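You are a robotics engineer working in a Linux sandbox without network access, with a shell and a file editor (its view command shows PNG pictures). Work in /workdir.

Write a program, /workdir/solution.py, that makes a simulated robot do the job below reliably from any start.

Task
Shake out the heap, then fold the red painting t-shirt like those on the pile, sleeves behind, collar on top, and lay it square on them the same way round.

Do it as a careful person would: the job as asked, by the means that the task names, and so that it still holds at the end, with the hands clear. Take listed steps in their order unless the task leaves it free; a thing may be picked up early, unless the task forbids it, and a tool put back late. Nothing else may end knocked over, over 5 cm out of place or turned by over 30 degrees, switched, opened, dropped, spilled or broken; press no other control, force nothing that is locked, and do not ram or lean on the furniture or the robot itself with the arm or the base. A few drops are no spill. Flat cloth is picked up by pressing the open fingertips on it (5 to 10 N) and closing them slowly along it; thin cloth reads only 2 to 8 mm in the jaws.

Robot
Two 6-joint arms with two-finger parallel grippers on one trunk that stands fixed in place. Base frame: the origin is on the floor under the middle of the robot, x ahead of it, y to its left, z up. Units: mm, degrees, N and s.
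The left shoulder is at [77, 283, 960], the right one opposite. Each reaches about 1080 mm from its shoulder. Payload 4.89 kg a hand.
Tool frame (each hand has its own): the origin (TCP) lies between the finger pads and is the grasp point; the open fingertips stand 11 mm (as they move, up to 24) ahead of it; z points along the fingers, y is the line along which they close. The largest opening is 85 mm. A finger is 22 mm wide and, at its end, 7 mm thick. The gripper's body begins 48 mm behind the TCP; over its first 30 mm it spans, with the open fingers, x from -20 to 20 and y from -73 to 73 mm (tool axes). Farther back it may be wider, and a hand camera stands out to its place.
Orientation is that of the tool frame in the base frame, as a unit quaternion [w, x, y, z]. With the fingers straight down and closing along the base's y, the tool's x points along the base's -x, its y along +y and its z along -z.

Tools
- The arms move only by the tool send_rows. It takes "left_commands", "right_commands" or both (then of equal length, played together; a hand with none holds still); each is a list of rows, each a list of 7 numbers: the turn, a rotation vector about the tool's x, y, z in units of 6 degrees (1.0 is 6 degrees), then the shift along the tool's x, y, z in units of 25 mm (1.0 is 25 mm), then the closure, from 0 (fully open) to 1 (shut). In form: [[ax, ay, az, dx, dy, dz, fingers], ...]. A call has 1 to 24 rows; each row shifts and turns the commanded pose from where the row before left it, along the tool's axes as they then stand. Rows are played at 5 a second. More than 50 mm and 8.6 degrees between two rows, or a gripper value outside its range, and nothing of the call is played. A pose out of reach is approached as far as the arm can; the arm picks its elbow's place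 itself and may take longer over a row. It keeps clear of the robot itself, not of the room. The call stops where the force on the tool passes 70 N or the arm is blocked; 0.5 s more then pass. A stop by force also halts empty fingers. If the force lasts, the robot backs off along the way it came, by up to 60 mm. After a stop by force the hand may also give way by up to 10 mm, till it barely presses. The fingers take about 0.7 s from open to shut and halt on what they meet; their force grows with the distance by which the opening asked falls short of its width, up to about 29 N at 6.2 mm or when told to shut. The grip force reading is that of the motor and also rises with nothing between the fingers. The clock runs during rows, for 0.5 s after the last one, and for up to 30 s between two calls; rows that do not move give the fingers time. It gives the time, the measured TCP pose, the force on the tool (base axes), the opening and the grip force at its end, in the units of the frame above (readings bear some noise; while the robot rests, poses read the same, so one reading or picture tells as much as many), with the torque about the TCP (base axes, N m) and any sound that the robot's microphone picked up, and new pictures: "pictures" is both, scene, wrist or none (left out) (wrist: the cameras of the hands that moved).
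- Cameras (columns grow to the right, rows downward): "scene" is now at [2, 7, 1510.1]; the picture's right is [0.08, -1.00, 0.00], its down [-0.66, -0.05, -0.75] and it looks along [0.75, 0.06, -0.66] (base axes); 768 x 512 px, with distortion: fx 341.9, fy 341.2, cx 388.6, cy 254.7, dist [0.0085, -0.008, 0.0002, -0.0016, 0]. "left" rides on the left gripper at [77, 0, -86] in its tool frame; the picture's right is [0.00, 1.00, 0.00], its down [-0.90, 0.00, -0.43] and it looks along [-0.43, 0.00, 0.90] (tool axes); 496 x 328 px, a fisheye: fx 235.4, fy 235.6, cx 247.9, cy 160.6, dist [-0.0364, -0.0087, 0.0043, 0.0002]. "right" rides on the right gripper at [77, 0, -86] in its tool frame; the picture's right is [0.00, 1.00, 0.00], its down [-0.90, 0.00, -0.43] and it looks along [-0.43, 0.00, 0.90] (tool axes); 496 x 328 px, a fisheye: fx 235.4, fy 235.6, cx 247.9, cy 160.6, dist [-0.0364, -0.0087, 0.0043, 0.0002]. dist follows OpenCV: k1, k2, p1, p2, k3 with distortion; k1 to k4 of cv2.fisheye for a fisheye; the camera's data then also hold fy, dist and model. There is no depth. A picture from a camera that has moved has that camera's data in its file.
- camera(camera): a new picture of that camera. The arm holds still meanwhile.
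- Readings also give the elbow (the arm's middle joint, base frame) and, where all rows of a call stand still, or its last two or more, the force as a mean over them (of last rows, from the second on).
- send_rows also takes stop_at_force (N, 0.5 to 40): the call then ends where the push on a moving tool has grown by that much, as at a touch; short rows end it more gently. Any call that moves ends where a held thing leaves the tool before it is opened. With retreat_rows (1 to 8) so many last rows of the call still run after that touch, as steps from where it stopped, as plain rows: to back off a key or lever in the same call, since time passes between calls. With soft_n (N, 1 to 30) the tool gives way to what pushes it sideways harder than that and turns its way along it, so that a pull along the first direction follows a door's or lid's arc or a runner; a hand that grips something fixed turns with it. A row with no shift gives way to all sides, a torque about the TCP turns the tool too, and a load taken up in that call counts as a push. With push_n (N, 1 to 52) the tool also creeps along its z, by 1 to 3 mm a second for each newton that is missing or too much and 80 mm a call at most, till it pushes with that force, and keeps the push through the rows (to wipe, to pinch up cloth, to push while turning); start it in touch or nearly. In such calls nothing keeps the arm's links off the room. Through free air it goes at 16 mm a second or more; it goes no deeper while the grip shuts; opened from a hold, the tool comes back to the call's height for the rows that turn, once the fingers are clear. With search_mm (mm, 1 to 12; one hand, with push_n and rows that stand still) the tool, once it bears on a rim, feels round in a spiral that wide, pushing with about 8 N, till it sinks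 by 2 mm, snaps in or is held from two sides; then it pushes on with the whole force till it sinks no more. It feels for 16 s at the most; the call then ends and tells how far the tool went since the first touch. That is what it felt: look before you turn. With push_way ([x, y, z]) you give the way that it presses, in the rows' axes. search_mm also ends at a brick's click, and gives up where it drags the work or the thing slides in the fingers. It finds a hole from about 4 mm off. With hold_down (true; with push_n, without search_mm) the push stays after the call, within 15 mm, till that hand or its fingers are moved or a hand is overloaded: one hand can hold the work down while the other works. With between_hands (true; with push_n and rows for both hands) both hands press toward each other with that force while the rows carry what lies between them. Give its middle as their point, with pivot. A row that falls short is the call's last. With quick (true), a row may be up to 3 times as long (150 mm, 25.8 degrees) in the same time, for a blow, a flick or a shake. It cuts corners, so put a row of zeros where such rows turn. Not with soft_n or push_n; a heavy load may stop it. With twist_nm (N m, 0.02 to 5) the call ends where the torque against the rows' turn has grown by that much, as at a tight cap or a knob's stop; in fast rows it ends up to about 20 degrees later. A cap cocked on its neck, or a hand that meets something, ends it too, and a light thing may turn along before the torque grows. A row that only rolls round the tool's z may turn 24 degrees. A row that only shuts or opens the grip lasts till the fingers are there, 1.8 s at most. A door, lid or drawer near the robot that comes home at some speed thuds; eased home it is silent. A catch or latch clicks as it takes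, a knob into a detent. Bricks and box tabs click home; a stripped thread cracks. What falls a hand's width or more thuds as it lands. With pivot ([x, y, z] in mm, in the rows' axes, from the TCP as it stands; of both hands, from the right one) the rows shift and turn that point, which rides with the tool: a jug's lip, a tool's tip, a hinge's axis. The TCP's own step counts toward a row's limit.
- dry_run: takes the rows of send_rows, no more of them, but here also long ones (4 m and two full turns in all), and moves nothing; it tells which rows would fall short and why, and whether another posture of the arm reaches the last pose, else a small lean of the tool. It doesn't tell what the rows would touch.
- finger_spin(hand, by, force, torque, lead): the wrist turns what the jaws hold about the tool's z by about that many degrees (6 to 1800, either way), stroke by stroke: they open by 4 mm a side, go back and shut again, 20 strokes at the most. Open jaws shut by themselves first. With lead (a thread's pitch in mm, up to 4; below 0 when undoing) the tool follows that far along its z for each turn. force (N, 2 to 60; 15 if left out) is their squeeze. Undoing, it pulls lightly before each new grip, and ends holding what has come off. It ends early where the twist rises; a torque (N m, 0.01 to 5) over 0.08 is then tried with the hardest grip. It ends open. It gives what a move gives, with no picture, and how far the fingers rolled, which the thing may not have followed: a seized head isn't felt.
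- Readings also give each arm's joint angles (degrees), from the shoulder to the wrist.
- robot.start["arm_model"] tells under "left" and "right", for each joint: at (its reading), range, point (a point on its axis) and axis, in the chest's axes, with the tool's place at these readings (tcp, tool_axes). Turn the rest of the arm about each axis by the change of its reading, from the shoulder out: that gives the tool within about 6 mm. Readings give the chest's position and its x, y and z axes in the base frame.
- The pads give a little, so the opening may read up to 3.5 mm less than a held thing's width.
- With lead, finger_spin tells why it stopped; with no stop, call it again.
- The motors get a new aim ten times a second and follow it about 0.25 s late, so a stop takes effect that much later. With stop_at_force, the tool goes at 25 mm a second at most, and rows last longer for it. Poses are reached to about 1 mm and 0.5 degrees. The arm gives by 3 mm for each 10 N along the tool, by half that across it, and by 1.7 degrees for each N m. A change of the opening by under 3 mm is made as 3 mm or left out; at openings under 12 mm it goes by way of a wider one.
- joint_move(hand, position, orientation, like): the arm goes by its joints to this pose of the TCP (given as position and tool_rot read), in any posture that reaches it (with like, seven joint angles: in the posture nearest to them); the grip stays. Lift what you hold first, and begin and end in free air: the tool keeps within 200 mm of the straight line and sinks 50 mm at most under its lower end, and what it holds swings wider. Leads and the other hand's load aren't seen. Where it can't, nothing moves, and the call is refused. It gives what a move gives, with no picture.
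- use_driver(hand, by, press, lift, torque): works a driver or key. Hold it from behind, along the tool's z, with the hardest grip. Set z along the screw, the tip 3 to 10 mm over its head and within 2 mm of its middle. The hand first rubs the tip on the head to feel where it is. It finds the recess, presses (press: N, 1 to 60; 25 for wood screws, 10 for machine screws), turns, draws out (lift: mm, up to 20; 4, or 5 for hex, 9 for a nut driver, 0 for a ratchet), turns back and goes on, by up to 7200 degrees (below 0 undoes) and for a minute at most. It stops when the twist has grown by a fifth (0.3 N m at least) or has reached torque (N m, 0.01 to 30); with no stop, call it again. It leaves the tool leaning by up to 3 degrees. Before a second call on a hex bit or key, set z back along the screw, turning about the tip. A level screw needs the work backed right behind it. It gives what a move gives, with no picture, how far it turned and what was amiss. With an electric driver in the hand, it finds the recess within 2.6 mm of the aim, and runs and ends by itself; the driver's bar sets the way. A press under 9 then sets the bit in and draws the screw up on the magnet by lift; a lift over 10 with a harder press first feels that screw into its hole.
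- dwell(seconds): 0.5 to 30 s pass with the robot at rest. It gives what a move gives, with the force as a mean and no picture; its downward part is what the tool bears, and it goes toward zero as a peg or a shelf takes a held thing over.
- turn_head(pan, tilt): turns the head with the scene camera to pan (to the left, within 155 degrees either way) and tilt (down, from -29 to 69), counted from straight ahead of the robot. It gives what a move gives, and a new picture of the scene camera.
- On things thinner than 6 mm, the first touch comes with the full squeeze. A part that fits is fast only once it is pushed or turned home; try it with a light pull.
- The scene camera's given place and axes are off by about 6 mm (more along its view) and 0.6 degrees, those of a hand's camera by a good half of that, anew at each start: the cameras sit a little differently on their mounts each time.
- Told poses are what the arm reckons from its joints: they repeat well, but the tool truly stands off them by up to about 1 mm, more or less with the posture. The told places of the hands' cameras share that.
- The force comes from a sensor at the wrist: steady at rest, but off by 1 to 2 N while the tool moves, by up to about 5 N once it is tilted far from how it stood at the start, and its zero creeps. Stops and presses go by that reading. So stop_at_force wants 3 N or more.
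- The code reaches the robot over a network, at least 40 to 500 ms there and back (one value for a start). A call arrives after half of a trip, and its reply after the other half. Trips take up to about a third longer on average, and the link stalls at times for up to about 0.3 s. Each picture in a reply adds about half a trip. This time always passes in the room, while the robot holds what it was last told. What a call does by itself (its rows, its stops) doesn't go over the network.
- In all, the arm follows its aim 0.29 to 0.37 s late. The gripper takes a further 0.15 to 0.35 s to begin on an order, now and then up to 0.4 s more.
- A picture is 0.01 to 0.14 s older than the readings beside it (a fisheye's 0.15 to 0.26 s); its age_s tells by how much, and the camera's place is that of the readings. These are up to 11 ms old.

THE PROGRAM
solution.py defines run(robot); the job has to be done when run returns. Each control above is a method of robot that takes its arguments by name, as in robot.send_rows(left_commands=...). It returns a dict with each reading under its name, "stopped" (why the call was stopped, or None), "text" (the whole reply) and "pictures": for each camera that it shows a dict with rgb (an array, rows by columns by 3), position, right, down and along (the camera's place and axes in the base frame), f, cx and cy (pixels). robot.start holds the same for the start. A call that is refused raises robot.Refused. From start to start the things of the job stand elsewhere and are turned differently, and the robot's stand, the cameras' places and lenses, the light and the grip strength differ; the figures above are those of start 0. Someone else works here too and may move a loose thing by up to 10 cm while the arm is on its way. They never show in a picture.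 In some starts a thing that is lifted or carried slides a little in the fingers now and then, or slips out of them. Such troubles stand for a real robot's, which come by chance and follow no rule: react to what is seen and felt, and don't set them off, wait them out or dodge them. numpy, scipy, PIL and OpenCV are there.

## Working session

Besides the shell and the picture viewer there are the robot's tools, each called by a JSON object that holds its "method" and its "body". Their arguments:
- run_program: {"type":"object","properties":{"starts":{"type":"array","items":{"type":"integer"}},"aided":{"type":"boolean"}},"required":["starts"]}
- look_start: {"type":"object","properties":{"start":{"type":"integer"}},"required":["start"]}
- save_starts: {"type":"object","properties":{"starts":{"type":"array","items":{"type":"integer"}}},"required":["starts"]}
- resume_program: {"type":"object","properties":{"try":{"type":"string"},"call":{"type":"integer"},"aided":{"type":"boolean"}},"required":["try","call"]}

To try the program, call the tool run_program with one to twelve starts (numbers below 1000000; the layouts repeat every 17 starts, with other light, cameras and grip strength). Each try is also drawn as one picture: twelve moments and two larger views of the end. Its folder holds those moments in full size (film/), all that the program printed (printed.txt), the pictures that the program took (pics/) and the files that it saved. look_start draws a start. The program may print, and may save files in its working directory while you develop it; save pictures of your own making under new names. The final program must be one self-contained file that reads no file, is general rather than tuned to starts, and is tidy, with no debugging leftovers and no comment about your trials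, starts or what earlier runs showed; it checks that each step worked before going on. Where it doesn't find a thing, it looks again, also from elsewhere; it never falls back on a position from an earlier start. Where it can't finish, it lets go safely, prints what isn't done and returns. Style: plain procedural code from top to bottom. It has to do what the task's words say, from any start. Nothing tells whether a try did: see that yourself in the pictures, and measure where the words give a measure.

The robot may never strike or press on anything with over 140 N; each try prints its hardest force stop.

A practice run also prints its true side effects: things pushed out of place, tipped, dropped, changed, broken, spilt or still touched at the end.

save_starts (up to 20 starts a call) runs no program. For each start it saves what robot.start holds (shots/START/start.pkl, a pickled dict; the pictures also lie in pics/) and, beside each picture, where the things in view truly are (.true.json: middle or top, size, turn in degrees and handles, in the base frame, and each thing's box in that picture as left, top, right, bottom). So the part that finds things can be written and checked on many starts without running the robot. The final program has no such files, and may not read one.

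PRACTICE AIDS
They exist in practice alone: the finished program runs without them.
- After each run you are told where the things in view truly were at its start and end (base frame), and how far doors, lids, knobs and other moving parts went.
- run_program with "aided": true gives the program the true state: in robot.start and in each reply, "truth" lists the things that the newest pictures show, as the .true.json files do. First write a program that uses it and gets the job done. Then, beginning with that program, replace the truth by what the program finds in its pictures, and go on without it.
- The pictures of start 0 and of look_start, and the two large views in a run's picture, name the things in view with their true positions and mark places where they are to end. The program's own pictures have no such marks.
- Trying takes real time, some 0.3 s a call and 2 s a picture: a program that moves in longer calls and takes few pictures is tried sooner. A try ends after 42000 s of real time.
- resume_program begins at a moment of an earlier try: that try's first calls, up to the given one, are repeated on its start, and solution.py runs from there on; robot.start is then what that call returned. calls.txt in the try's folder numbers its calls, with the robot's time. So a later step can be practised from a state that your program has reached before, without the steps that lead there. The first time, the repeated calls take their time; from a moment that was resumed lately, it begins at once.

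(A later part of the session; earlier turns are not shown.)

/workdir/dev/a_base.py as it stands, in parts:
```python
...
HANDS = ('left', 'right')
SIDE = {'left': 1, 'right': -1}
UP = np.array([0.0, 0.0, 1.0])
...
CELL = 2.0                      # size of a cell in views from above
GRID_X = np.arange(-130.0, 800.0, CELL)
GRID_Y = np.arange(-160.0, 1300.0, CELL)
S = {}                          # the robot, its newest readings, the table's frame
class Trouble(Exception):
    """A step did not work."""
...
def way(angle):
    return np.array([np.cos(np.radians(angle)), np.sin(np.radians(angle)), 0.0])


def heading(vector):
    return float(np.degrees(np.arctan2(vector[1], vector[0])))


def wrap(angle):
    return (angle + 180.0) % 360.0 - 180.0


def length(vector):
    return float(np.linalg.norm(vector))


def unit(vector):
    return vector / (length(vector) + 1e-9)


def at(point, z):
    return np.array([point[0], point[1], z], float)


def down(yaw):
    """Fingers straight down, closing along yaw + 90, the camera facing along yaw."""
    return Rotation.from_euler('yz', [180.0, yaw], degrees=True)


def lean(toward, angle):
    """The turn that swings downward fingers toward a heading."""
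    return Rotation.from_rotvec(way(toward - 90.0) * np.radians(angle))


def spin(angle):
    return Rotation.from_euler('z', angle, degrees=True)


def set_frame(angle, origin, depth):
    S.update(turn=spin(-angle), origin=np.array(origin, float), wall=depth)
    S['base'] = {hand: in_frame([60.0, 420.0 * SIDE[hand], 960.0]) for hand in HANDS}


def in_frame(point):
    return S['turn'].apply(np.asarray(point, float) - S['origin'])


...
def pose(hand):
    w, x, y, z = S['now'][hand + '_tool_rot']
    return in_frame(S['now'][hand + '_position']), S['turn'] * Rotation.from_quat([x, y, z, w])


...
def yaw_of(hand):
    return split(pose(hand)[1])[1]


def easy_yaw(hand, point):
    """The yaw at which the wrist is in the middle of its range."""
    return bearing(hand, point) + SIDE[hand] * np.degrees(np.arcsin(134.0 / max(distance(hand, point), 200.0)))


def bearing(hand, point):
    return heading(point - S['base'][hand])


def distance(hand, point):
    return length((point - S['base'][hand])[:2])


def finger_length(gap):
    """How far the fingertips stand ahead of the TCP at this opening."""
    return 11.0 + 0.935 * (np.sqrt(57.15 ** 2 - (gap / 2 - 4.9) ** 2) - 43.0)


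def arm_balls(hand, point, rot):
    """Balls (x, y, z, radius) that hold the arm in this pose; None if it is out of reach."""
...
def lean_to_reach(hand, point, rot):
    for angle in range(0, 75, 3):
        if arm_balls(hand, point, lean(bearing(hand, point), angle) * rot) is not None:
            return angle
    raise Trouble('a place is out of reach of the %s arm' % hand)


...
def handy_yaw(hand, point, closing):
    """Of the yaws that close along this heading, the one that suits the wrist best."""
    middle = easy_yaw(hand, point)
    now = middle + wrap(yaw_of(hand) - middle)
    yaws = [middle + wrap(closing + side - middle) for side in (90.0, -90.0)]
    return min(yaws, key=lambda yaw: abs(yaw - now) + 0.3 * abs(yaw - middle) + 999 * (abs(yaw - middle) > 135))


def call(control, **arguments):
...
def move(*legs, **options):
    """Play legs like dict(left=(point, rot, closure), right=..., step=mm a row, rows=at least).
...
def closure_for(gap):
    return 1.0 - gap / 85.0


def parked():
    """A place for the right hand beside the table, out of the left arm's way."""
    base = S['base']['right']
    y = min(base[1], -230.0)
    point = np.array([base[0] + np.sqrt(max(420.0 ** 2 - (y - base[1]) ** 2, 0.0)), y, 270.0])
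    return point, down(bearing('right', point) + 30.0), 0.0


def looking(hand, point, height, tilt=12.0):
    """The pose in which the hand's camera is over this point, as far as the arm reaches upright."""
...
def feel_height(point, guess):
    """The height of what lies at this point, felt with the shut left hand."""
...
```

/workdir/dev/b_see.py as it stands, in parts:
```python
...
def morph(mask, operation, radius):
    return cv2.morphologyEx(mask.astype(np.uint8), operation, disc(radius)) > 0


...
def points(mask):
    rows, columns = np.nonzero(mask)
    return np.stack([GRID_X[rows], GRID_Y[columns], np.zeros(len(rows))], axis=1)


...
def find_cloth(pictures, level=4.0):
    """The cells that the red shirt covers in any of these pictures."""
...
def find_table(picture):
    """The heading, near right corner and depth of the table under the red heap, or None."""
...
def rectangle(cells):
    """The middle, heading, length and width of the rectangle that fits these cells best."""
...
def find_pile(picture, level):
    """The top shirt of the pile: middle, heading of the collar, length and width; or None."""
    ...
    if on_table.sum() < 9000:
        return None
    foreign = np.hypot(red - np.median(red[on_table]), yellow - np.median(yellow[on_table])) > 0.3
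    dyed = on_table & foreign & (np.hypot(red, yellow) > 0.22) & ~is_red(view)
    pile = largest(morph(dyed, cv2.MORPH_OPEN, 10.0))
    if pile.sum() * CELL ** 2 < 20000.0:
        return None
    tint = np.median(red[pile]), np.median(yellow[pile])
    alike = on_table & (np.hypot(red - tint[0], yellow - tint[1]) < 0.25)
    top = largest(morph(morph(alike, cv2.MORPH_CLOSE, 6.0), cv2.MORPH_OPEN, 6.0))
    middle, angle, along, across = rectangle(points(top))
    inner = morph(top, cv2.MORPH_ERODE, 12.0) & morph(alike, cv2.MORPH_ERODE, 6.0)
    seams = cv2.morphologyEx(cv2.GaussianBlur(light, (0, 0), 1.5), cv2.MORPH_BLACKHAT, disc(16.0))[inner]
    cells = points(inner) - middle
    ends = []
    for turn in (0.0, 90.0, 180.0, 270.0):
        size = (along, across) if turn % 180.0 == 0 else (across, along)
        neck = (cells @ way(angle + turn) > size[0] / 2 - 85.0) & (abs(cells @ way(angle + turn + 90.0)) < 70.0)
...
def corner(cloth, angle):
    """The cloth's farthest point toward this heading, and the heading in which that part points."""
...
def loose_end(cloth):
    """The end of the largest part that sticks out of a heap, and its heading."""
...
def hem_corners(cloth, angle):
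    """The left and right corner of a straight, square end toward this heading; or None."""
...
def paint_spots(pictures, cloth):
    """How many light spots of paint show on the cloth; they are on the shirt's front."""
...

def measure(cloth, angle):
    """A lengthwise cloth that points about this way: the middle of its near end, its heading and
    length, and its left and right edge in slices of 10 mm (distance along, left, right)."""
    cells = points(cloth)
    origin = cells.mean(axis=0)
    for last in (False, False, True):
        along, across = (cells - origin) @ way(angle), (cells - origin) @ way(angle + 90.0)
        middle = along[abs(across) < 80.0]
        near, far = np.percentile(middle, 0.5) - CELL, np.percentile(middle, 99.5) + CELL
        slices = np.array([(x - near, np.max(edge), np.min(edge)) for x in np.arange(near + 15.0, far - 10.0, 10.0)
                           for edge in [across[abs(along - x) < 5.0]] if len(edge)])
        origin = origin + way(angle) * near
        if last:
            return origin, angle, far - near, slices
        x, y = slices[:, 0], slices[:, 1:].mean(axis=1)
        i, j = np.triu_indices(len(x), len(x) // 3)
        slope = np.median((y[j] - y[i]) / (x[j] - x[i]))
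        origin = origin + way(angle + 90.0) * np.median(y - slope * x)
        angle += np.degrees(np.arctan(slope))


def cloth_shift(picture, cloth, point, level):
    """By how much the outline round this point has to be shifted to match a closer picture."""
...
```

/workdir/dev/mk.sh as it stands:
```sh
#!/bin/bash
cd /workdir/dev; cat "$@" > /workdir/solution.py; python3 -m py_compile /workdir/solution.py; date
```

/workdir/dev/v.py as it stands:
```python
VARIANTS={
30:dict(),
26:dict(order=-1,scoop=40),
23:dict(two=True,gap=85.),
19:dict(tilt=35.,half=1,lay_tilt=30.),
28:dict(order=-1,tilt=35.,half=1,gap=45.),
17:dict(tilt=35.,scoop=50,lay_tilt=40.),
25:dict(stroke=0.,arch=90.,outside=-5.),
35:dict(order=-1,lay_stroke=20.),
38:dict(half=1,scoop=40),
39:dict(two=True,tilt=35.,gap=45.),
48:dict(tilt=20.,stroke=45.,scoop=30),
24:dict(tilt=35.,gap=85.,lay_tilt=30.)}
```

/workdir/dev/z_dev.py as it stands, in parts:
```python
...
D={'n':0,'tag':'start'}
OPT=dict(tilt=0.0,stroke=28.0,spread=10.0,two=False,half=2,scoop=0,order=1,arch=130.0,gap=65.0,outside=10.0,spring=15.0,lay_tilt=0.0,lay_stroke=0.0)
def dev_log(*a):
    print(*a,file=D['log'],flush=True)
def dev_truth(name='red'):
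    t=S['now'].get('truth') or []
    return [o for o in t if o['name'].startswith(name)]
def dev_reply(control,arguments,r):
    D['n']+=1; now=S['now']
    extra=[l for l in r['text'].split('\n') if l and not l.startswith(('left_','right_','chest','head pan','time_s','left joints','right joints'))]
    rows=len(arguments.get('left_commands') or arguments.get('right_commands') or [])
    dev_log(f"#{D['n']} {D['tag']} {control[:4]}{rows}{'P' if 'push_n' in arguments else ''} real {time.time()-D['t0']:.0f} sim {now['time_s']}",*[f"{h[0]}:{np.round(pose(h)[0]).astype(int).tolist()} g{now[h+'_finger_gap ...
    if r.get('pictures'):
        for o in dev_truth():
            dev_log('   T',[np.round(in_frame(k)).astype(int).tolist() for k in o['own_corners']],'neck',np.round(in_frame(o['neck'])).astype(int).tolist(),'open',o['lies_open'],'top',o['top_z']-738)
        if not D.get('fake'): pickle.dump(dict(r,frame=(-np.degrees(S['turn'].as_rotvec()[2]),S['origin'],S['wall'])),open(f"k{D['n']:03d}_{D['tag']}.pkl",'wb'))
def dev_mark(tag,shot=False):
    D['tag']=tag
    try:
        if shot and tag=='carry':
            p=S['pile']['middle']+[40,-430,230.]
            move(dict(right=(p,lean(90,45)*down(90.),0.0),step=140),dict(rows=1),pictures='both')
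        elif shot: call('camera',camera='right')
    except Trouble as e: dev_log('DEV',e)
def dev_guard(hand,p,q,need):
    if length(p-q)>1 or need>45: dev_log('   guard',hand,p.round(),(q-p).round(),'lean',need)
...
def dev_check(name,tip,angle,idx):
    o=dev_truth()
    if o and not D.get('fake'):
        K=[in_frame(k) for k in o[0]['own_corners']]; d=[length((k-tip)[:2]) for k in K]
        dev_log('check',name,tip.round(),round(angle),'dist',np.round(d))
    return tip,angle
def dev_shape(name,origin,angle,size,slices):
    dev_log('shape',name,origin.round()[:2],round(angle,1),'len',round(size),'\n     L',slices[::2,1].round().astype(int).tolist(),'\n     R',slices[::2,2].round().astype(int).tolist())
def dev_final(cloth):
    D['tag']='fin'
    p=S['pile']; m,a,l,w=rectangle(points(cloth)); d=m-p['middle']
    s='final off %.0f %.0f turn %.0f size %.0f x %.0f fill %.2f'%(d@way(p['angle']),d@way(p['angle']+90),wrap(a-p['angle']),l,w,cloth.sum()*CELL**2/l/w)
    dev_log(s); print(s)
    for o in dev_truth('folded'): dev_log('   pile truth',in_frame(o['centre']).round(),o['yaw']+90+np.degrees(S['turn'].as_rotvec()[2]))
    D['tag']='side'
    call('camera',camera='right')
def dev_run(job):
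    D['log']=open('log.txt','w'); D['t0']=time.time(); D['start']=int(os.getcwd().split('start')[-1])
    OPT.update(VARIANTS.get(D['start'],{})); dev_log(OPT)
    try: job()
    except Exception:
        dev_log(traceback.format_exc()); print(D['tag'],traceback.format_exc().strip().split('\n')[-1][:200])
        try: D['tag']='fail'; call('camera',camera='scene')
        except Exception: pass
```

```bash
cd /workdir/dev; cat > c_steps.py <<'E'
# ---------------------------------------------------------------- handling cloth

def lifted(hands, height=110.0):
    return dict(step=50, **{hand: (at(pose(hand)[0], max(pose(hand)[0][2], height)),) for hand in hands})


def opened(hands, gap=36.0):
    return dict(rows=1, **{hand: (None, None, closure_for(gap)) for hand in hands})


def survey(middle, *before, level=4.0):
    """After these legs, look down on the cloth with both hands' cameras, one from each side."""
    views = {hand: looking(hand, middle + [0.0, 215.0 * SIDE[hand], 0.0], 395.0, tilt=0.0) for hand in HANDS}
    reply = move(*before, dict(step=110, **views), dict(rows=1), pictures='wrist')
    pictures = [reply['pictures'][hand] for hand in HANDS]
    return find_cloth(pictures, level), pictures


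def peer(point, height, *before):
    """After these legs, take a picture with the left hand's camera over this point."""
    views = dict(left=looking('left', point, height), right=parked(), step=110)
    return move(*before, views, dict(rows=1), pictures='wrist')['pictures']['left']


def pinch_pose(hand, point, closing, gap, level, inward):
    """The pose with both fingertips on the cloth, turned and leaning as little as the reach needs.
    Close to the other hand, the fingers lean inward, so that the wrists stay apart."""
    poses = []
    for aside in (0.0, 15.0, -15.0, 30.0, -30.0, 45.0, -45.0, 60.0, -60.0, 90.0):
        yaw = handy_yaw(hand, point, closing + aside)
        toward = yaw if abs(wrap(yaw - (bearing(hand, point) if inward is None else inward))) < 90.0 else yaw + 180.0
        for angle in range(0 if inward is None else 9, 49, 3):
            rot = lean(toward, angle) * down(yaw)
            place = at(point, level + 11.0 * np.sin(np.radians(angle))) - rot.apply([0, 0, finger_length(gap)])
            if all(arm_balls(hand, place - rot.apply([0, 0, back]), rot) is not None for back in (-15.0, 110.0)):
                poses.append((0.6 * abs(aside) + angle, aside, angle, place, rot))
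                break
    if not poses:
        raise Trouble('the cloth is out of reach of the %s hand' % hand)
    dev_log('pose', hand, np.round(point[:2]), 'aside, lean', min(poses, key=lambda each: each[0])[1:3])  #dev
    return min(poses, key=lambda each: each[0])[1:]


def inward_headings(places):
    """For hands that work close together, the heading from each to the other."""
    if len(places) < 2 or length(places['left'] - places['right']) > 230.0:
        return dict.fromkeys(places)
    return dict(left=heading(places['right'] - places['left']), right=heading(places['left'] - places['right']))


def pinch(cloth, targets, gap=45.0, level=6.0, **others):
    """Pinch up the cloth at hand: (point, closing heading). Tells by how much each hand is turned aside."""
    inward = inward_headings({hand: point for hand, (point, _) in targets.items()})
    aside, cells = {}, points(cloth)
    for attempt in range(3):
        poses = {hand: pinch_pose(hand, *target, gap, level, inward[hand]) for hand, target in targets.items()}
        above = {hand: (place - rot.apply([0, 0, 110.0]), rot, closure_for(gap)) for hand, (_, _, place, rot) in poses.items()}
        again = [opened(targets, gap), lifted(targets, 70.0)] if attempt else []
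        reply = move(*again, dict(step=110, **above, **others), dict(rows=1), pictures='wrist')
        near, touch = {}, {}
        for hand, (aside[hand], _, place, rot) in poses.items():
            shift = cloth_shift(reply['pictures'][hand], cloth, targets[hand][0], min(level, 12.0))
            shift = np.zeros(3) if shift is None else shift  #dev
            if shift is None:
                raise Trouble('the cloth is no longer where it was seen')
            near[hand], touch[hand] = (place + shift - rot.apply([0, 0, 18.0]),), (place + shift,)
        move(dict(step=48, **near), dict(step=18, **touch))
        upright = [hand for hand in targets if poses[hand][1] < 10]
        for hands in [upright] + [[hand] for hand in targets if hand not in upright]:
            if hands:
                press = {} if hands is upright else dict(push_way=poses[hands[0]][3].inv().apply(-UP).tolist())
                call('send_rows', push_n=OPT['push_n'], pictures='none', **press,
                     **{hand + '_commands': [[0, 0, 0, 0, 0, 0, 1.0]] for hand in hands})
        for hand in targets:
            S['pressed'][hand], S['closure'][hand] = 4.0, 1.0
        targets = {hand: (point + 8.0 * unit(cells[np.linalg.norm(cells - point, axis=1) < 70.0].mean(axis=0) - point), closing)
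                   for hand, (point, closing) in targets.items() if not holds(hand)}
        if not targets:
            return aside
        dev_log('MISSED', list(targets))  #dev
    raise Trouble('the fingers did not catch the cloth')


def holds(hand):
    return S['closure'][hand] == 1.0 and S['now'][hand + '_finger_gap'] > 0.8


def check_hold(hands):
    for hand in hands:
        if not holds(hand):
            raise Trouble('the cloth slipped from the %s hand' % hand)


def side_by_side(middle, angle, span, yaws, tilt=0.0, **pace):
    """A leg that puts the hands on either side of this point, across this heading."""
    return dict(**pace, **{hand: (middle + way(angle + 90.0) * SIDE[hand] * span / 2, lean(angle, tilt) * down(yaws[hand]))
                           for hand in HANDS})


def carried_yaws(middle, angle, span):
    """The yaws with which the hands hold the cloth as they do now, when they stand across this heading."""
    turn = wrap(angle + 90.0 - heading(pose('left')[0] - pose('right')[0]))
    yaws = {}
    for hand in HANDS:
        easy = easy_yaw(hand, middle + way(angle + 90.0) * SIDE[hand] * span / 2)
        yaws[hand] = easy + np.clip(wrap(yaw_of(hand) + turn - easy), -145.0, 145.0)
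    return yaws


def raised(hands, height):
    return dict(step=45, **{hand: (pose(hand)[0] + UP * height,) for hand in hands})


def swing_and_lay(middle):
    """Lift the cloth by both hands, swing it out and lay it down beyond the hands. Then look at it."""
    span = min(length(pose('left')[0] - pose('right')[0]) - 10.0, OPT['span'])
    yaws = carried_yaws(middle, 0.0, span)

    def both(ahead, z, tilt, **pace):
        return side_by_side(middle + [ahead, 0.0, z], 0.0, span, yaws, tilt, **pace)

    top, fast, out = 423.0, dict(step=149, turn=25), 285.0
    while out > 200.0 and any(distance(hand, both(out, top, 0.0)[hand][0]) > 980.0 for hand in HANDS):
        out -= 5.0
    move(raised(HANDS, 40.0), both(out, top, 30.0, step=70), dict(rows=2),
         both(out - 285.0, top, 0.0, rows=2, **fast), dict(rows=1),
         both(out, top + 10.0, 30.0, rows=2, **fast), dict(rows=1),
         both(out * 0.84, top - 265.0, 25.0, rows=2, **fast), both(out * 0.56, 70.0, 16.0, **fast),
         both(55.0, 44.0, 6.0, **fast), both(0.0, 34.0, 0.0, step=35))
    check_hold(HANDS)
    return survey(middle + [200.0, 0.0, 0.0], opened(HANDS), lifted(HANDS))


def laying_poses(ends, toward, yaws, level, tilt, stroke):
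    """The poses in which to let go of edges that were drawn toward this heading: the fingers
    point back along the cloth, as far as the arms allow."""
    inward, poses = inward_headings(ends), {}
    for hand, end in ends.items():
        upright = down(yaws[hand]) if inward[hand] is None else lean(inward[hand], 10.0) * down(yaws[hand])
        last = at(end + way(toward) * stroke, level + 30.0)
        for angle in np.arange(tilt, -1.0, -5.0):
            rot = lean(toward + 180.0, angle) * upright
            if distance(hand, last - rot.apply([0, 0, 266.0])) > 295.0:
                break
        rot = lean(bearing(hand, end), lean_to_reach(hand, last, rot)) * rot
        slant = np.degrees(np.arccos(-rot.apply([0, 0, 1])[2]))
        dev_log('lay', hand, np.round(end[:2]), 'fingers', rot.apply([0, 0, 1]).round(2))  #dev
        poses[hand] = (at(end, level + 0.4 * slant) - rot.apply([0, 0, finger_length(0.0)]), rot)
    return poses


def stroke_and_leave(poses, stroke):
    """Legs that let go of the edges, stroke them flat and withdraw the fingers."""
    return [opened(poses), dict(step=18, **{hand: (place + stroke,) for hand, (place, _) in poses.items()}),
            dict(step=45, **{hand: (place + stroke - rot.apply([0, 0, 85.0]),) for hand, (place, rot) in poses.items()})]


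def turn_over(ends, toward, height, aside, level, tilt=35.0, stroke=28.0):
    """Legs that carry the held edges over in an arc to their ends and leave them there."""
    finals = laying_poses(ends, toward, {hand: yaw_of(hand) - 2.0 * aside[hand] for hand in ends}, level, tilt, stroke)
    legs = []
    for t in np.arange(1, 10) / 9:
        s = 0.5 * t + 0.25 * (1 - np.cos(np.pi * t))
        legs.append(dict(step=100))
        for hand, (place, rot) in finals.items():
            start = pose(hand)
            turning = Slerp([0, 1], Rotation.concatenate([start[1], rot]))
            legs[-1][hand] = (start[0] + (place - start[0]) * s + UP * height * max(np.sin(np.pi * t), 0.0) ** 0.8, turning(s))
    return legs + stroke_and_leave(finals, way(toward) * stroke)


# ---------------------------------------------------------------- sliding the pile

def curve(start, end, toward, step):
    """Poses (point, heading) between two, moving always toward their heading plus this angle."""
    size = length(end[0] - start[0])
    knots = np.array([start[0], start[0] + way(start[1] + toward) * size / 3, end[0] - way(end[1] + toward) * size / 3, end[0]])
    poses = []
    for t in np.linspace(0.0, 1.0, int(size / step) + 2):
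        point = np.array([(1 - t) ** 3, 3 * t * (1 - t) ** 2, 3 * t * t * (1 - t), t ** 3]) @ knots
        speed = np.array([(1 - t) ** 2, 2 * t * (1 - t), t * t]) @ np.diff(knots, axis=0)
        poses.append((point, start[1] + wrap(heading(speed) - toward - start[1])))
    return poses


def outline(middle, angle, along, across):
    return np.array([middle + way(angle) * along * i / 2 + way(angle + 90.0) * across * j / 2
                     for i, j in ((1, 1), (1, 0), (1, -1), (-1, -1), (-1, 0), (-1, 1))])


def push_pile(poses, toward):
    """Slide the pile through these poses with the open left fingers. Gives a picture of it afterwards."""
    half = (S['pile']['width'] if toward % 180.0 else S['pile']['length']) / 2 + OPT['half']
    start = poses[0][0] - way(poses[0][1] + toward) * half
    turn = 0.0 if abs(wrap(poses[0][1] + toward - easy_yaw('left', start))) < 155.0 else 180.0

    def behind(middle, angle, back, z, step):
        rot = lean(angle + toward, OPT['pt']) * down(angle + toward + turn)
        tips = at(middle - way(angle + toward) * (half + back), z + 3.0 + 11.0 * np.sin(np.radians(OPT['pt'])))
        return dict(left=(tips - rot.apply([0, 0, finger_length(85.0)]), rot, 0.0), step=step)

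    move(behind(*poses[0], 35.0, 150.0, 110), behind(*poses[0], 35.0, 25.0, 45), behind(*poses[0], 30.0, 0.0, 15),
         behind(*poses[0], 0.0, 0.0, 15), *[behind(*each, 0.0, 0.0, 48) for each in poses[1:]], pictures=OPT['push_pics'])
    return peer(poses[-1][0], 400.0, behind(*poses[-1], 25.0, 10.0, 28), behind(*poses[-1], 35.0, 150.0, 60))


def seen_pile(picture):
    pile = find_pile(picture, S['pile_top'] - 10.0)
    if pile is None:
        raise Trouble('lost sight of the pile')
    return pile['middle'], pile['angle']


def way_to_packet(start, fold, angle):
    """The poses through which the pile slides sideways to just before the fold; None if there is no room."""
    size = S['pile']['length'] + 30.0, S['pile']['width'] + 20.0
    ways = []
    for gap in range(40, 161, 10):
        goal = fold - way(angle) * (gap + size[0] / 2)
        poses = curve(start, (goal, angle), -90.0, OPT['ps'])
        corners = np.concatenate([outline(*each, *size) for each in poses]) - fold
        beside = corners[abs(corners @ way(angle + 90.0)) < 140.0]
        bend = np.max(abs(np.diff([each[1] for each in poses]))) / OPT['ps']
        hands = [distance(hand, goal - way(angle) * 125.0 + way(angle + 90.0) * 100.0 * SIDE[hand]) for hand in HANDS]
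        if np.max(beside @ way(angle)) < -15.0 and bend < 0.27 and (gap == 40 or goal[0] > 65.0 and min(hands) > 310.0):
            ways.append((gap + 300.0 * bend, poses))
    return min(ways, key=lambda each: each[0])[1] if ways else None


def fetch_pile(fold, angle):
    """Slide the pile to just before the folded shirt, where both hands reach it. Tells its pose."""
    now = seen_pile(peer(S['pile']['middle'], 400.0))
    S['home'] = now
    for _ in range(4):
        off = now[0] - fold
        dev_log('fetch: along', round(off @ way(angle)), 'across', round(off @ way(angle + 90.0)), 'turn', round(now[1] - angle))  #dev
        if abs(off @ way(angle + 90.0)) < 45.0:
            return now
        for shift in (0, -30, 30, -60, 60, -90, 90, -120, 120, -150, -180):
            start = now[0] + way(now[1]) * shift, now[1]
            poses = way_to_packet(start, fold, angle)
            if poses:
                break
        else:
            raise Trouble('there is no room to slide the pile')
        dev_log('shift', shift, 'goal', poses[-1])  #dev
        toward = -90.0 if shift == 0 else 0.0 if shift > 0 else 180.0
        if shift:
            poses = curve(now, (start[0] + way(now[1] + toward) * 15.0, now[1]), toward, OPT['ps'])
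        now = seen_pile(push_pile(poses, toward))
    raise Trouble('the pile did not slide')


def return_pile(now, see):
    """Slide the pile back to where it was; see(picture) tells its pose."""
    home = S['home']
    for _ in range(4):
        off, turn = home[0] - now[0], wrap(home[1] - now[1])
        dev_log('return: off', off.round(), 'turn', round(turn))  #dev
        if length(off) < 28.0:
            return now
        along, across = off @ way(now[1] + turn / 2), off @ way(now[1] + turn / 2 + 90.0)
        toward = 90.0 * np.sign(across) if abs(across) > min(abs(along), 100.0) else 90.0 - 90.0 * np.sign(along)
        far, aside = (abs(across), -along * np.sign(across)) if toward % 180.0 else (abs(along), across * np.sign(along))
        turn = np.clip(turn, -far / 6.0, far / 6.0)
        aside = np.clip(aside, -far * far / 3000.0, far * far / 3000.0)
        ahead = now[1] + turn / 2 + toward
        goal = now[0] + way(ahead) * far + way(ahead + 90.0) * aside, now[1] + turn
        dev_log('goal', goal)  #dev
        now = see(push_pile(curve(now, goal, toward, OPT['ps']), toward))
    raise Trouble('the pile did not slide back')


# ---------------------------------------------------------------- the steps

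def near_line():
    """The nearest line across the table on which both hands can work in comfort."""
    for x in np.arange(35.0, 300.0, 5.0):
        line = [np.array([x, y, 0.0]) for y in range(40, 481, 40)]
        if all(distance(hand, point) > 300.0 for hand in HANDS for point in line) and \
                S['turn'].inv().apply(line[0])[0] + S['origin'][0] > 295.0:
            break
    return x


def choose_place(pile):
    """Where the neck of the flat shirt is to lie, and the heading of its hem: on the table,
    beside the pile, and neither too far from the arms nor too near them."""
    necks = np.array([[x, y, 0.0] for x in range(10, 281, 10) for y in range(220, 351, 10)])
    places = []
    for angle in range(-28, 13, 4):
        def spot(along, across):
            return necks + way(angle) * along + way(angle + 90.0) * across

        def reach(along, across):
            return np.array([np.linalg.norm((spot(along, across * SIDE[hand]) - S['base'][hand])[:, :2], axis=1) for hand in HANDS])

        def off_pile(point):
            return np.maximum(abs((point - pile['middle']) @ way(pile['angle'])) - pile['length'] / 2,
                              abs((point - pile['middle']) @ way(pile['angle'] + 90.0)) - pile['width'] / 2)

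        far = np.maximum(reach(440.0, 155.0), reach(475.0, 85.0)).max(axis=0)
        near = reach(-35.0, 100.0).min(axis=0)
        lead = (pile['middle'] - spot(70.0, 0.0)) @ way(0.75 * angle + 0.25 * pile['angle'])
        excesses = [(far - 880.0, 0.5), (far - 1030.0, 20), (430.0 - near, 0.5), (325.0 - near, 20),
                    (265.0 - reach(-80.0, 155.0).min(axis=0), 20), (lead, 1), (-60.0 - lead, 0.5),
                    (35.0 - spot(48.0, -155.0)[:, 0], 10), (35.0 - spot(48.0, 155.0)[:, 0], 10), (80.0 - spot(70.0, 0.0)[:, 0], 10),
                    (25.0 - spot(456.0, -175.0)[:, 1], 10), (20.0 - spot(100.0, -235.0)[:, 1], 5)]
        excesses += [(45.0 - off_pile(spot(*tip)), 5) for tip in ((40.0, 220.0), (134.0, 260.0), (217.0, 207.0), (456.0, 175.0))]
        cost = sum(np.maximum(excess, 0.0) * weight for excess, weight in excesses) + 1.5 * abs(angle)
        places.append((cost.min(), necks[np.argmin(cost)], float(angle)))
    dev_log('place', min(places, key=lambda place: place[0]))  #dev
    return min(places, key=lambda place: place[0])[1:]


def find_work():
    """Find the table, feel its height, and find the pile on it. Tells where the heap lies."""
    picture = S['now']['pictures']['scene']
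    set_frame(0.0, [0.0, 0.0, 0.0], 1e4)
    table = find_table(picture)
    for pan, tilt in ((0, 50), (-30, 45), (30, 45), (-60, 40), (60, 40)):
        if table is None:
            picture = call('turn_head', pan=pan, tilt=tilt)['pictures']['scene']
            table = find_table(picture)
    if table is None:
        raise Trouble('found no table with a red shirt on it')
    set_frame(*table)
    heap = points(find_cloth([picture], 50.0)).mean(axis=0)
    move(dict(step=70, **{hand: (pose(hand)[0] - [30.0, 0.0, 55.0],) for hand in HANDS}))
    for y in (650.0, 950.0, 350.0):
        pile = find_pile(peer(np.array([220.0, y, 0.0]), 400.0), 36.0)
        if pile:
            break
    else:
        raise Trouble('found no pile of folded shirts')
    felt = feel_height(pile['middle'] + [60.0, -235.0, 0.0], 0.0) - 2.0
    dev_log('table felt', round(felt + S['origin'][2], 1))  #dev
    set_frame(table[0], table[1] + UP * felt, table[2])
    S['pile_top'] = 43.0  #dev
    S['pile'] = find_pile(peer(pile['middle'], 400.0, lifted(['left'], 150.0)), S['pile_top'] - 10.0) or pile
    S['near'] = near_line()
    return heap


def shake_out(cloth, tip, angle):
    """Lift the shirt by this tip, shake it, lay it down as a rope and take both its ends."""
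    pinch(cloth, dict(left=(tip - way(angle) * 22.0, angle + 90.0)), gap=60.0, level=8.0, right=parked())
    spot = np.array([S['near'] + 130.0, 260.0, 0.0])
    ends = [np.array([x, y, 0.0]) for x in range(45, 300, 10) for y in range(30, 91, 10)]
    end = min(ends, key=lambda end: end[0] + 2.0 * end[1] + 999.0 * (min(distance(hand, end) for hand in HANDS) < 320.0))
    start = np.array([425.0, end[1] + np.sqrt(600.0 ** 2 - (425.0 - end[0]) ** 2), 0.0])
    ahead = unit(end - start)
    rot = down(bearing('left', spot) + np.clip(wrap(yaw_of('left') - bearing('left', spot)), -60.0, 60.0))
    shakes = [dict(left=(at(spot, z),), step=149) for z in (465.0, 605.0, 465.0, 605.0, 465.0, 585.0)]
    move(dict(left=(at(pose('left')[0] * 0.6 + spot * 0.4, 250.0),), step=70), dict(left=(at(spot, 585.0), rot), step=90), *shakes)
    check_hold(['left'])
    dev_mark('rope')  #dev
    move(dict(left=(at(start, 585.0), lean(0.0, 25.0) * rot), step=65), dict(rows=1),
         *[dict(left=(at(start + ahead * far, z), lean(0.0, tilt) * rot), step=step)
           for far, z, tilt, step in ((20.0, 535.0, 25.0, 55), (280.0, 330.0, 10.0, 70), (480.0, 130.0, 0.0, 75), (600.0, 38.0, 0.0, 55))])
    check_hold(['left'])
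    cloth = survey((start + end) / 2, opened(['left']), lifted(['left']), dict(left=(at(start * 0.6 + end * 0.4, 260.0),), step=120))[0]
    take_tips(cloth, corner(cloth, heading(-ahead)), corner(cloth, heading(ahead)))


def take_tips(cloth, *tips):
    tips = [dev_check(hand, *tip, None) for hand, tip in zip(HANDS, tips)]  #dev
    pinch(cloth, {hand: (tip - way(angle) * 24.0, angle + 90.0) for hand, (tip, angle) in zip(HANDS, tips)}, gap=50.0, level=9.0)


def spread_out():
    """Held by two tips, swing the shirt out and take new hold till its hem lies open at the far side."""
    for attempt in range(4):
        middle = np.array([S['near'], 265.0, 0.0])
        middle[0] -= np.clip(distance('right', middle + [300.0, -210.0, 0.0]) - 950.0, 0.0, 20.0)
        dev_mark('diag' if attempt == 0 else 'sleeves')  #dev
        cloth, pictures = swing_and_lay(middle)
        hem = hem_corners(cloth, 0.0)
        if hem:
            return cloth, pictures, hem
        side = 1.0 if corner(cloth, 0.0)[0][1] > middle[1] else -1.0
        tips = corner(cloth, side * 25.0), corner(cloth, -side * 105.0)
        take_tips(cloth, *(tips if side > 0 else tips[::-1]))
    raise Trouble('the hem did not come to lie open')


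def lay_flat(cloth, hem, neck, angle):
    """Lift the shirt by both corners of its hem and lay it down smooth, collar first."""
    across = unit(hem[0] - hem[1])
    outward = heading(across) - 90.0
    pinch(cloth, {hand: (point - across * SIDE[hand] * 20.0 - way(outward) * 13.0, outward) for hand, point in zip(HANDS, hem)})
    dev_mark('flat')  #dev
    span = length(pose('left')[0] - pose('right')[0])
    yaws = carried_yaws(neck + way(angle) * 200.0, angle, span)

    def both(along, z, tilt, step):
        return side_by_side(at(neck + way(angle) * along, z), angle, span, yaws, tilt, step=step)

    top, pace = OPT['top'], OPT['pace']
    shakes = [both(-80.0, top + dz, 0.0, 149) for dz in (-100.0, 20.0, -100.0, 0.0)] if OPT['shake'] else []
    move(raised(HANDS, 40.0), both(170.0, 330.0, 20.0, 70), both(-80.0, top, 0.0, 70), *shakes, dict(rows=2), pictures=OPT['hang_pics'])
    check_hold(HANDS)
    move(both(-55.0, 460.0, 0.0, 45), both(136.0, 398.0, 22.0, pace), both(247.0, 314.0, 25.0, pace), both(376.0, 177.0, 12.0, pace),
         both(430.0, 75.0, 0.0, 60), both(440.0, 34.0, 0.0, 25))
    check_hold(HANDS)
    return survey(neck + way(angle) * 230.0, opened(HANDS), lifted(HANDS))


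def beyond(point, angle):
    """The cells that lie beyond this point toward this heading."""
    ahead = way(angle)
    return (GRID_X[:, None] - point[0]) * ahead[0] + (GRID_Y - point[1]) * ahead[1] > 0


def fold_side(cloth, shape, side, part):
    """Fold the sleeve or the hem of one side of the shirt onto its back."""
    neck, angle, size, slices = shape
    ahead, outward = way(angle), way(angle + 90.0 * side)
    fold = S['pile']['width'] / 2 + OPT['fold']
    if part == 'sleeve':
        tip = corner(cloth & ~beyond(neck + ahead * size * 0.55, angle), angle + 100.0 * side)[0]
        start = tip - outward * 24.0 + ahead * 10.0
        start[1] = max(start[1], 18.0)
        end = start + outward * (2 * fold + 16.0 - (tip + start - 2 * neck) @ outward)
        end += ahead * max(OPT['sleeve_d'] - (end - neck) @ ahead, 0.0)
    else:
        tip = corner(cloth & beyond(neck + ahead * size * 0.7, angle), angle + 55.0 * side)[0]
        start = tip - outward * 13.0 - ahead * 22.0
        end = neck + ahead * (size - 22.0) + outward * (2 * fold + 10.0 - np.median(slices[-12:, 1] - slices[-12:, 2]) / 2)

    def strain(hand):
        reaches = np.array([distance(hand, start), distance(hand, end - outward * 170.0)])
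        return np.sum(np.maximum(reaches - 870.0, 0.0) + 10.0 * np.maximum(310.0 - reaches, 0.0) + 0.1 * abs(reaches - 600.0))

    dev_mark(part + 'RL'[side > 0])  #dev
    hand = min(HANDS, key=strain)
    other = dict(right=parked()) if hand == 'left' else dict(left=(pose('left')[0] + [-40.0, 170.0, 0.0],))
    aside = pinch(cloth, {hand: (start, angle + 90.0)}, **other)
    legs = turn_over({hand: end}, angle - 90.0 * side, 22.0 + 0.2 * length(end - start), aside, 17.0)
    return survey(neck + ahead * size / 2, *legs, level=8.0)[0]


def near_corners(cloth, origin, angle, half, inset):
    """For each hand, a point this far inside the cloth's near end and half to the side of its middle."""
    ahead, left = way(angle), way(angle + 90.0)
    cells = points(cloth) - origin
    return {hand: origin + left * SIDE[hand] * half +
            ahead * (np.percentile(cells[abs(cells @ left - SIDE[hand] * half) < 12.0] @ ahead, 1.0) + inset) for hand in HANDS}


def fold_in_half(cloth, angle):
    """Carry the shoulders over the hem, so that the shirt gets the pile's length with its collar on top."""
    origin, angle, size, slices = measure(cloth, angle)
    dev_shape('strip', origin, angle, size, slices)  #dev
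    dev_mark('half')  #dev
    ahead = way(angle)
    grips = near_corners(cloth, origin, angle, OPT['half_b'], OPT['half_in'])
    aside = pinch(cloth, {hand: (point, angle) for hand, point in grips.items()}, gap=OPT['half_gap'], level=11.0)
    far = 2 * (S['pile']['length'] + OPT['longer']) + 7.0 - 0.8 * OPT['half_stroke']
    ends = {hand: point + ahead * (far - 2 * (point - origin) @ ahead) for hand, point in grips.items()}
    back = 0.0
    while any(distance(hand, end + ahead * (OPT['half_stroke'] - back)) > 1045.0 for hand, end in ends.items()):
        back += 10.0
    if back:
        dev_log('back', back)  #dev
        move(raised(HANDS, 12.0), dict(step=30, **{hand: (pose(hand)[0] + UP * 15.0 - ahead * (back + 10.0),) for hand in HANDS}))
    legs = turn_over({hand: end - ahead * back for hand, end in ends.items()}, angle, OPT['arch'], aside, OPT['half_level'],
                     OPT['half_tilt'], OPT['half_stroke'])
    return find_cloth([peer(origin + ahead * (far * 0.75 - back), 380.0, *legs)], 16.0), angle


def draw_onto_pile(cloth, shape, pile):
    """Pinch both corners of the fold and draw the folded shirt up onto the pile that lies before it."""
    fold, angle, size, slices = shape
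    half = max(np.median(slices[:6, 1] - slices[:6, 2]) / 2 - OPT['draw_side'], 76.0)
    grips = near_corners(cloth, fold, angle, half, OPT['draw_in'])
    pinch(cloth, {hand: (point, angle) for hand, point in grips.items()}, gap=OPT['draw_gap'], level=17.0)
    start = at(pose('left')[0] + pose('right')[0], 0.0) / 2
    span = length(pose('left')[0] - pose('right')[0])
    middle, last = pile
    end = middle - way(last) * (size / 2 - OPT['draw_in'] - OPT['draw_short'])
    ends = {hand: end + way(last + 90.0) * SIDE[hand] * half for hand in HANDS}
    finals = laying_poses(ends, last + 180.0, {hand: yaw_of(hand) + last - angle for hand in HANDS}, S['pile_top'] + OPT['draw_level'],
                          OPT['draw_tilt'], OPT['draw_stroke'])
    legs = [dict(step=25, **{hand: (pose(hand)[0] + UP * 45.0 - way(angle) * 8.0,) for hand in HANDS})]
    path = curve((start, angle), (end, last), 180.0, OPT['draw_step'])
    for t, (point, course) in list(zip(np.linspace(0.0, 1.0, len(path)), path))[1:-1]:
        legs.append(dict(step=100))
        for hand, (place, rot) in finals.items():
            turning = Slerp([0, 1], Rotation.concatenate([pose(hand)[1], rot]))
            height = place[2] + OPT['draw_high'] * min(4.0 * t, 1.0, 1.8 * (1.0 - t))
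            legs[-1][hand] = (at(point + way(course + 90.0) * SIDE[hand] * span / 2 + (place - ends[hand]) * t * [1, 1, 0], height), turning(t))
    move(*legs, dict(step=25, **finals), pictures='both')
    check_hold(HANDS)
    dev_mark('laid')  #dev
    picture = peer(middle, 430.0, *stroke_and_leave(finals, way(last + 180.0) * OPT['draw_stroke']))
    return find_cloth([picture], S['pile_top'] + 16.0)


def do_job():
    heap = find_work()
    neck, angle = choose_place(S['pile'])
    dev_mark('heap')  #dev
    cloth = find_cloth([peer(heap + [40.0, 0.0, 0.0], 345.0)], 10.0)
    tip = loose_end(cloth)
    for _ in range(3):
        shake_out(cloth, *tip)
        cloth, pictures, hem = spread_out()
        dev_log('spots', paint_spots(pictures, cloth))  #dev
        if paint_spots(pictures, cloth) < 3:
            break
        tip = corner(cloth, 115.0)
    for _ in range(2):
        cloth, pictures = lay_flat(cloth, hem, neck, angle)
        shape = measure(cloth, angle, 0.52)
        dev_log('spots', paint_spots(pictures, cloth), 'area', cloth.sum() * CELL ** 2)  #dev
        dev_shape('flat', *shape)  #dev
        hem = hem_corners(cloth, angle)
        if shape[2] > 425.0 or not hem:
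            break
    for side, part in OPT['order']:
        cloth = fold_side(cloth, shape, side, part)
    cloth, angle = fold_in_half(cloth, shape[1])
    shape = measure(cloth, angle)
    dev_shape('packet', *shape)  #dev
    dev_mark('fetch')  #dev
    pile = fetch_pile(*shape[:2])
    dev_mark('draw')  #dev
    cloth = draw_onto_pile(cloth, shape, pile)
    dev_final(cloth, pile)  #dev
    middle, angle = shirt_pose(cloth, pile[1])
    dev_mark('return')  #dev

    def see(picture):
        moved, turned = shirt_pose(find_cloth([picture], S['pile_top'] + 16.0), S['home'][1])
        return moved + spin(turned - angle).apply(pile[0] - middle), pile[1] + turned - angle

    pile = return_pile(pile, see)
    dev_final(D['cloth'], pile)  #dev


def shirt_pose(cloth, angle):
    middle, turned = rectangle(points(cloth))[:2]
    return middle, angle + (turned - angle + 45.0) % 90.0 - 45.0


def run(robot):
    S.update(robot=robot, now=dict(robot.start), pressed={hand: 0.0 for hand in HANDS},
             closure={hand: max(closure_for(robot.start[hand + '_finger_gap']), 0.0) for hand in HANDS})
    dev_run(do_job)  #dev
E
python3 - <<'E'
import re
p='/workdir/dev/b_see.py'; s=open(p).read()
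s=s.replace('''def measure(cloth, angle):
    """A lengthwise cloth that points about this way: the middle of its near end, its heading and
    length, and its left and right edge in slices of 10 mm (distance along, left, right)."""''','''def measure(cloth, angle, skip=0.0):
    """A lengthwise cloth that points about this way: the middle of its near end, its heading and
    length, and its left and right edge in slices of 10 mm (distance along, left, right).
    The share skip of its length, at the near end, has no say in where its middle line runs."""''')
s=s.replace('''        x, y = slices[:, 0], slices[:, 1:].mean(axis=1)
''','''        slices = slices[int(skip * len(slices)):]
        x, y = slices[:, 0], slices[:, 1:].mean(axis=1)
''')
s=s.replace('''    alike = on_table & (np.hypot(red - tint[0], yellow - tint[1]) < 0.25)
''','''    alike = morph(pile, cv2.MORPH_DILATE, 90.0) & (view.max(axis=2) > 20) & (np.hypot(red - tint[0], yellow - tint[1]) < 0.25)
''')
open(p,'w').write(s)
p='/workdir/dev/z_dev.py'; s=open(p).read()
s=re.sub(r"OPT=dict\(.*\)\n","""OPT=dict(push_n=7.0,span=385.0,half=14.0,pt=8.0,ps=40.0,push_pics='none',top=520.0,pace=70,shake=False,hang_pics='none',fold=13.0,sleeve_d=70.0,
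 half_b=80.0,half_in=16.0,half_gap=50.0,longer=18.0,half_stroke=28.0,half_tilt=35.0,half_level=28.0,arch=130.0,
 draw_side=22.0,draw_in=20.0,draw_gap=50.0,draw_short=10.0,draw_level=14.0,draw_tilt=35.0,draw_stroke=25.0,draw_step=30.0,draw_high=35.0,
 order=[(-1,'sleeve'),(-1,'hem'),(1,'sleeve'),(1,'hem')])
""",s,count=1)
s=s.replace("def dev_truth(name='red'):","def dev_truth(name='red painting'):")
s=s.replace("""        if not D.get('fake'): pickle""","""        if D['tag'] in('fetch','draw','laid','return','fin'):
            for o in dev_truth('folded'): dev_log('   P',in_frame(o['centre']).round(),round(o['yaw']+90+np.degrees(S['turn'].as_rotvec()[2])))
        if not D.get('fake'): pickle""")
s=s[:s.index('def dev_mark')]+"def dev_mark(tag): D['tag']=tag\n"+s[s.index('def dev_guard'):]
s=s[:s.index('def dev_final')]+'''def dev_final(cloth,pile):
    D['tag']='fin'
    m,a,l,w=rectangle(points(cloth)); d=m-pile[0]
    s='final off %.0f %.0f turn %.0f size %.0f x %.0f fill %.2f'%(d@way(pile[1]),d@way(pile[1]+90),wrap(a-pile[1]),l,w,cloth.sum()*CELL**2/l/w)
    dev_log(s); print(s)
    call('camera',camera='scene')
'''+s[s.index('def dev_run'):]
open(p,'w').write(s)
E
echo 'VARIANTS={}' > v.py; ./mk.sh a_base.py b_see.py c_steps.py z_dev.py v.py
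```

```text
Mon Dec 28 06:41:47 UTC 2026
```

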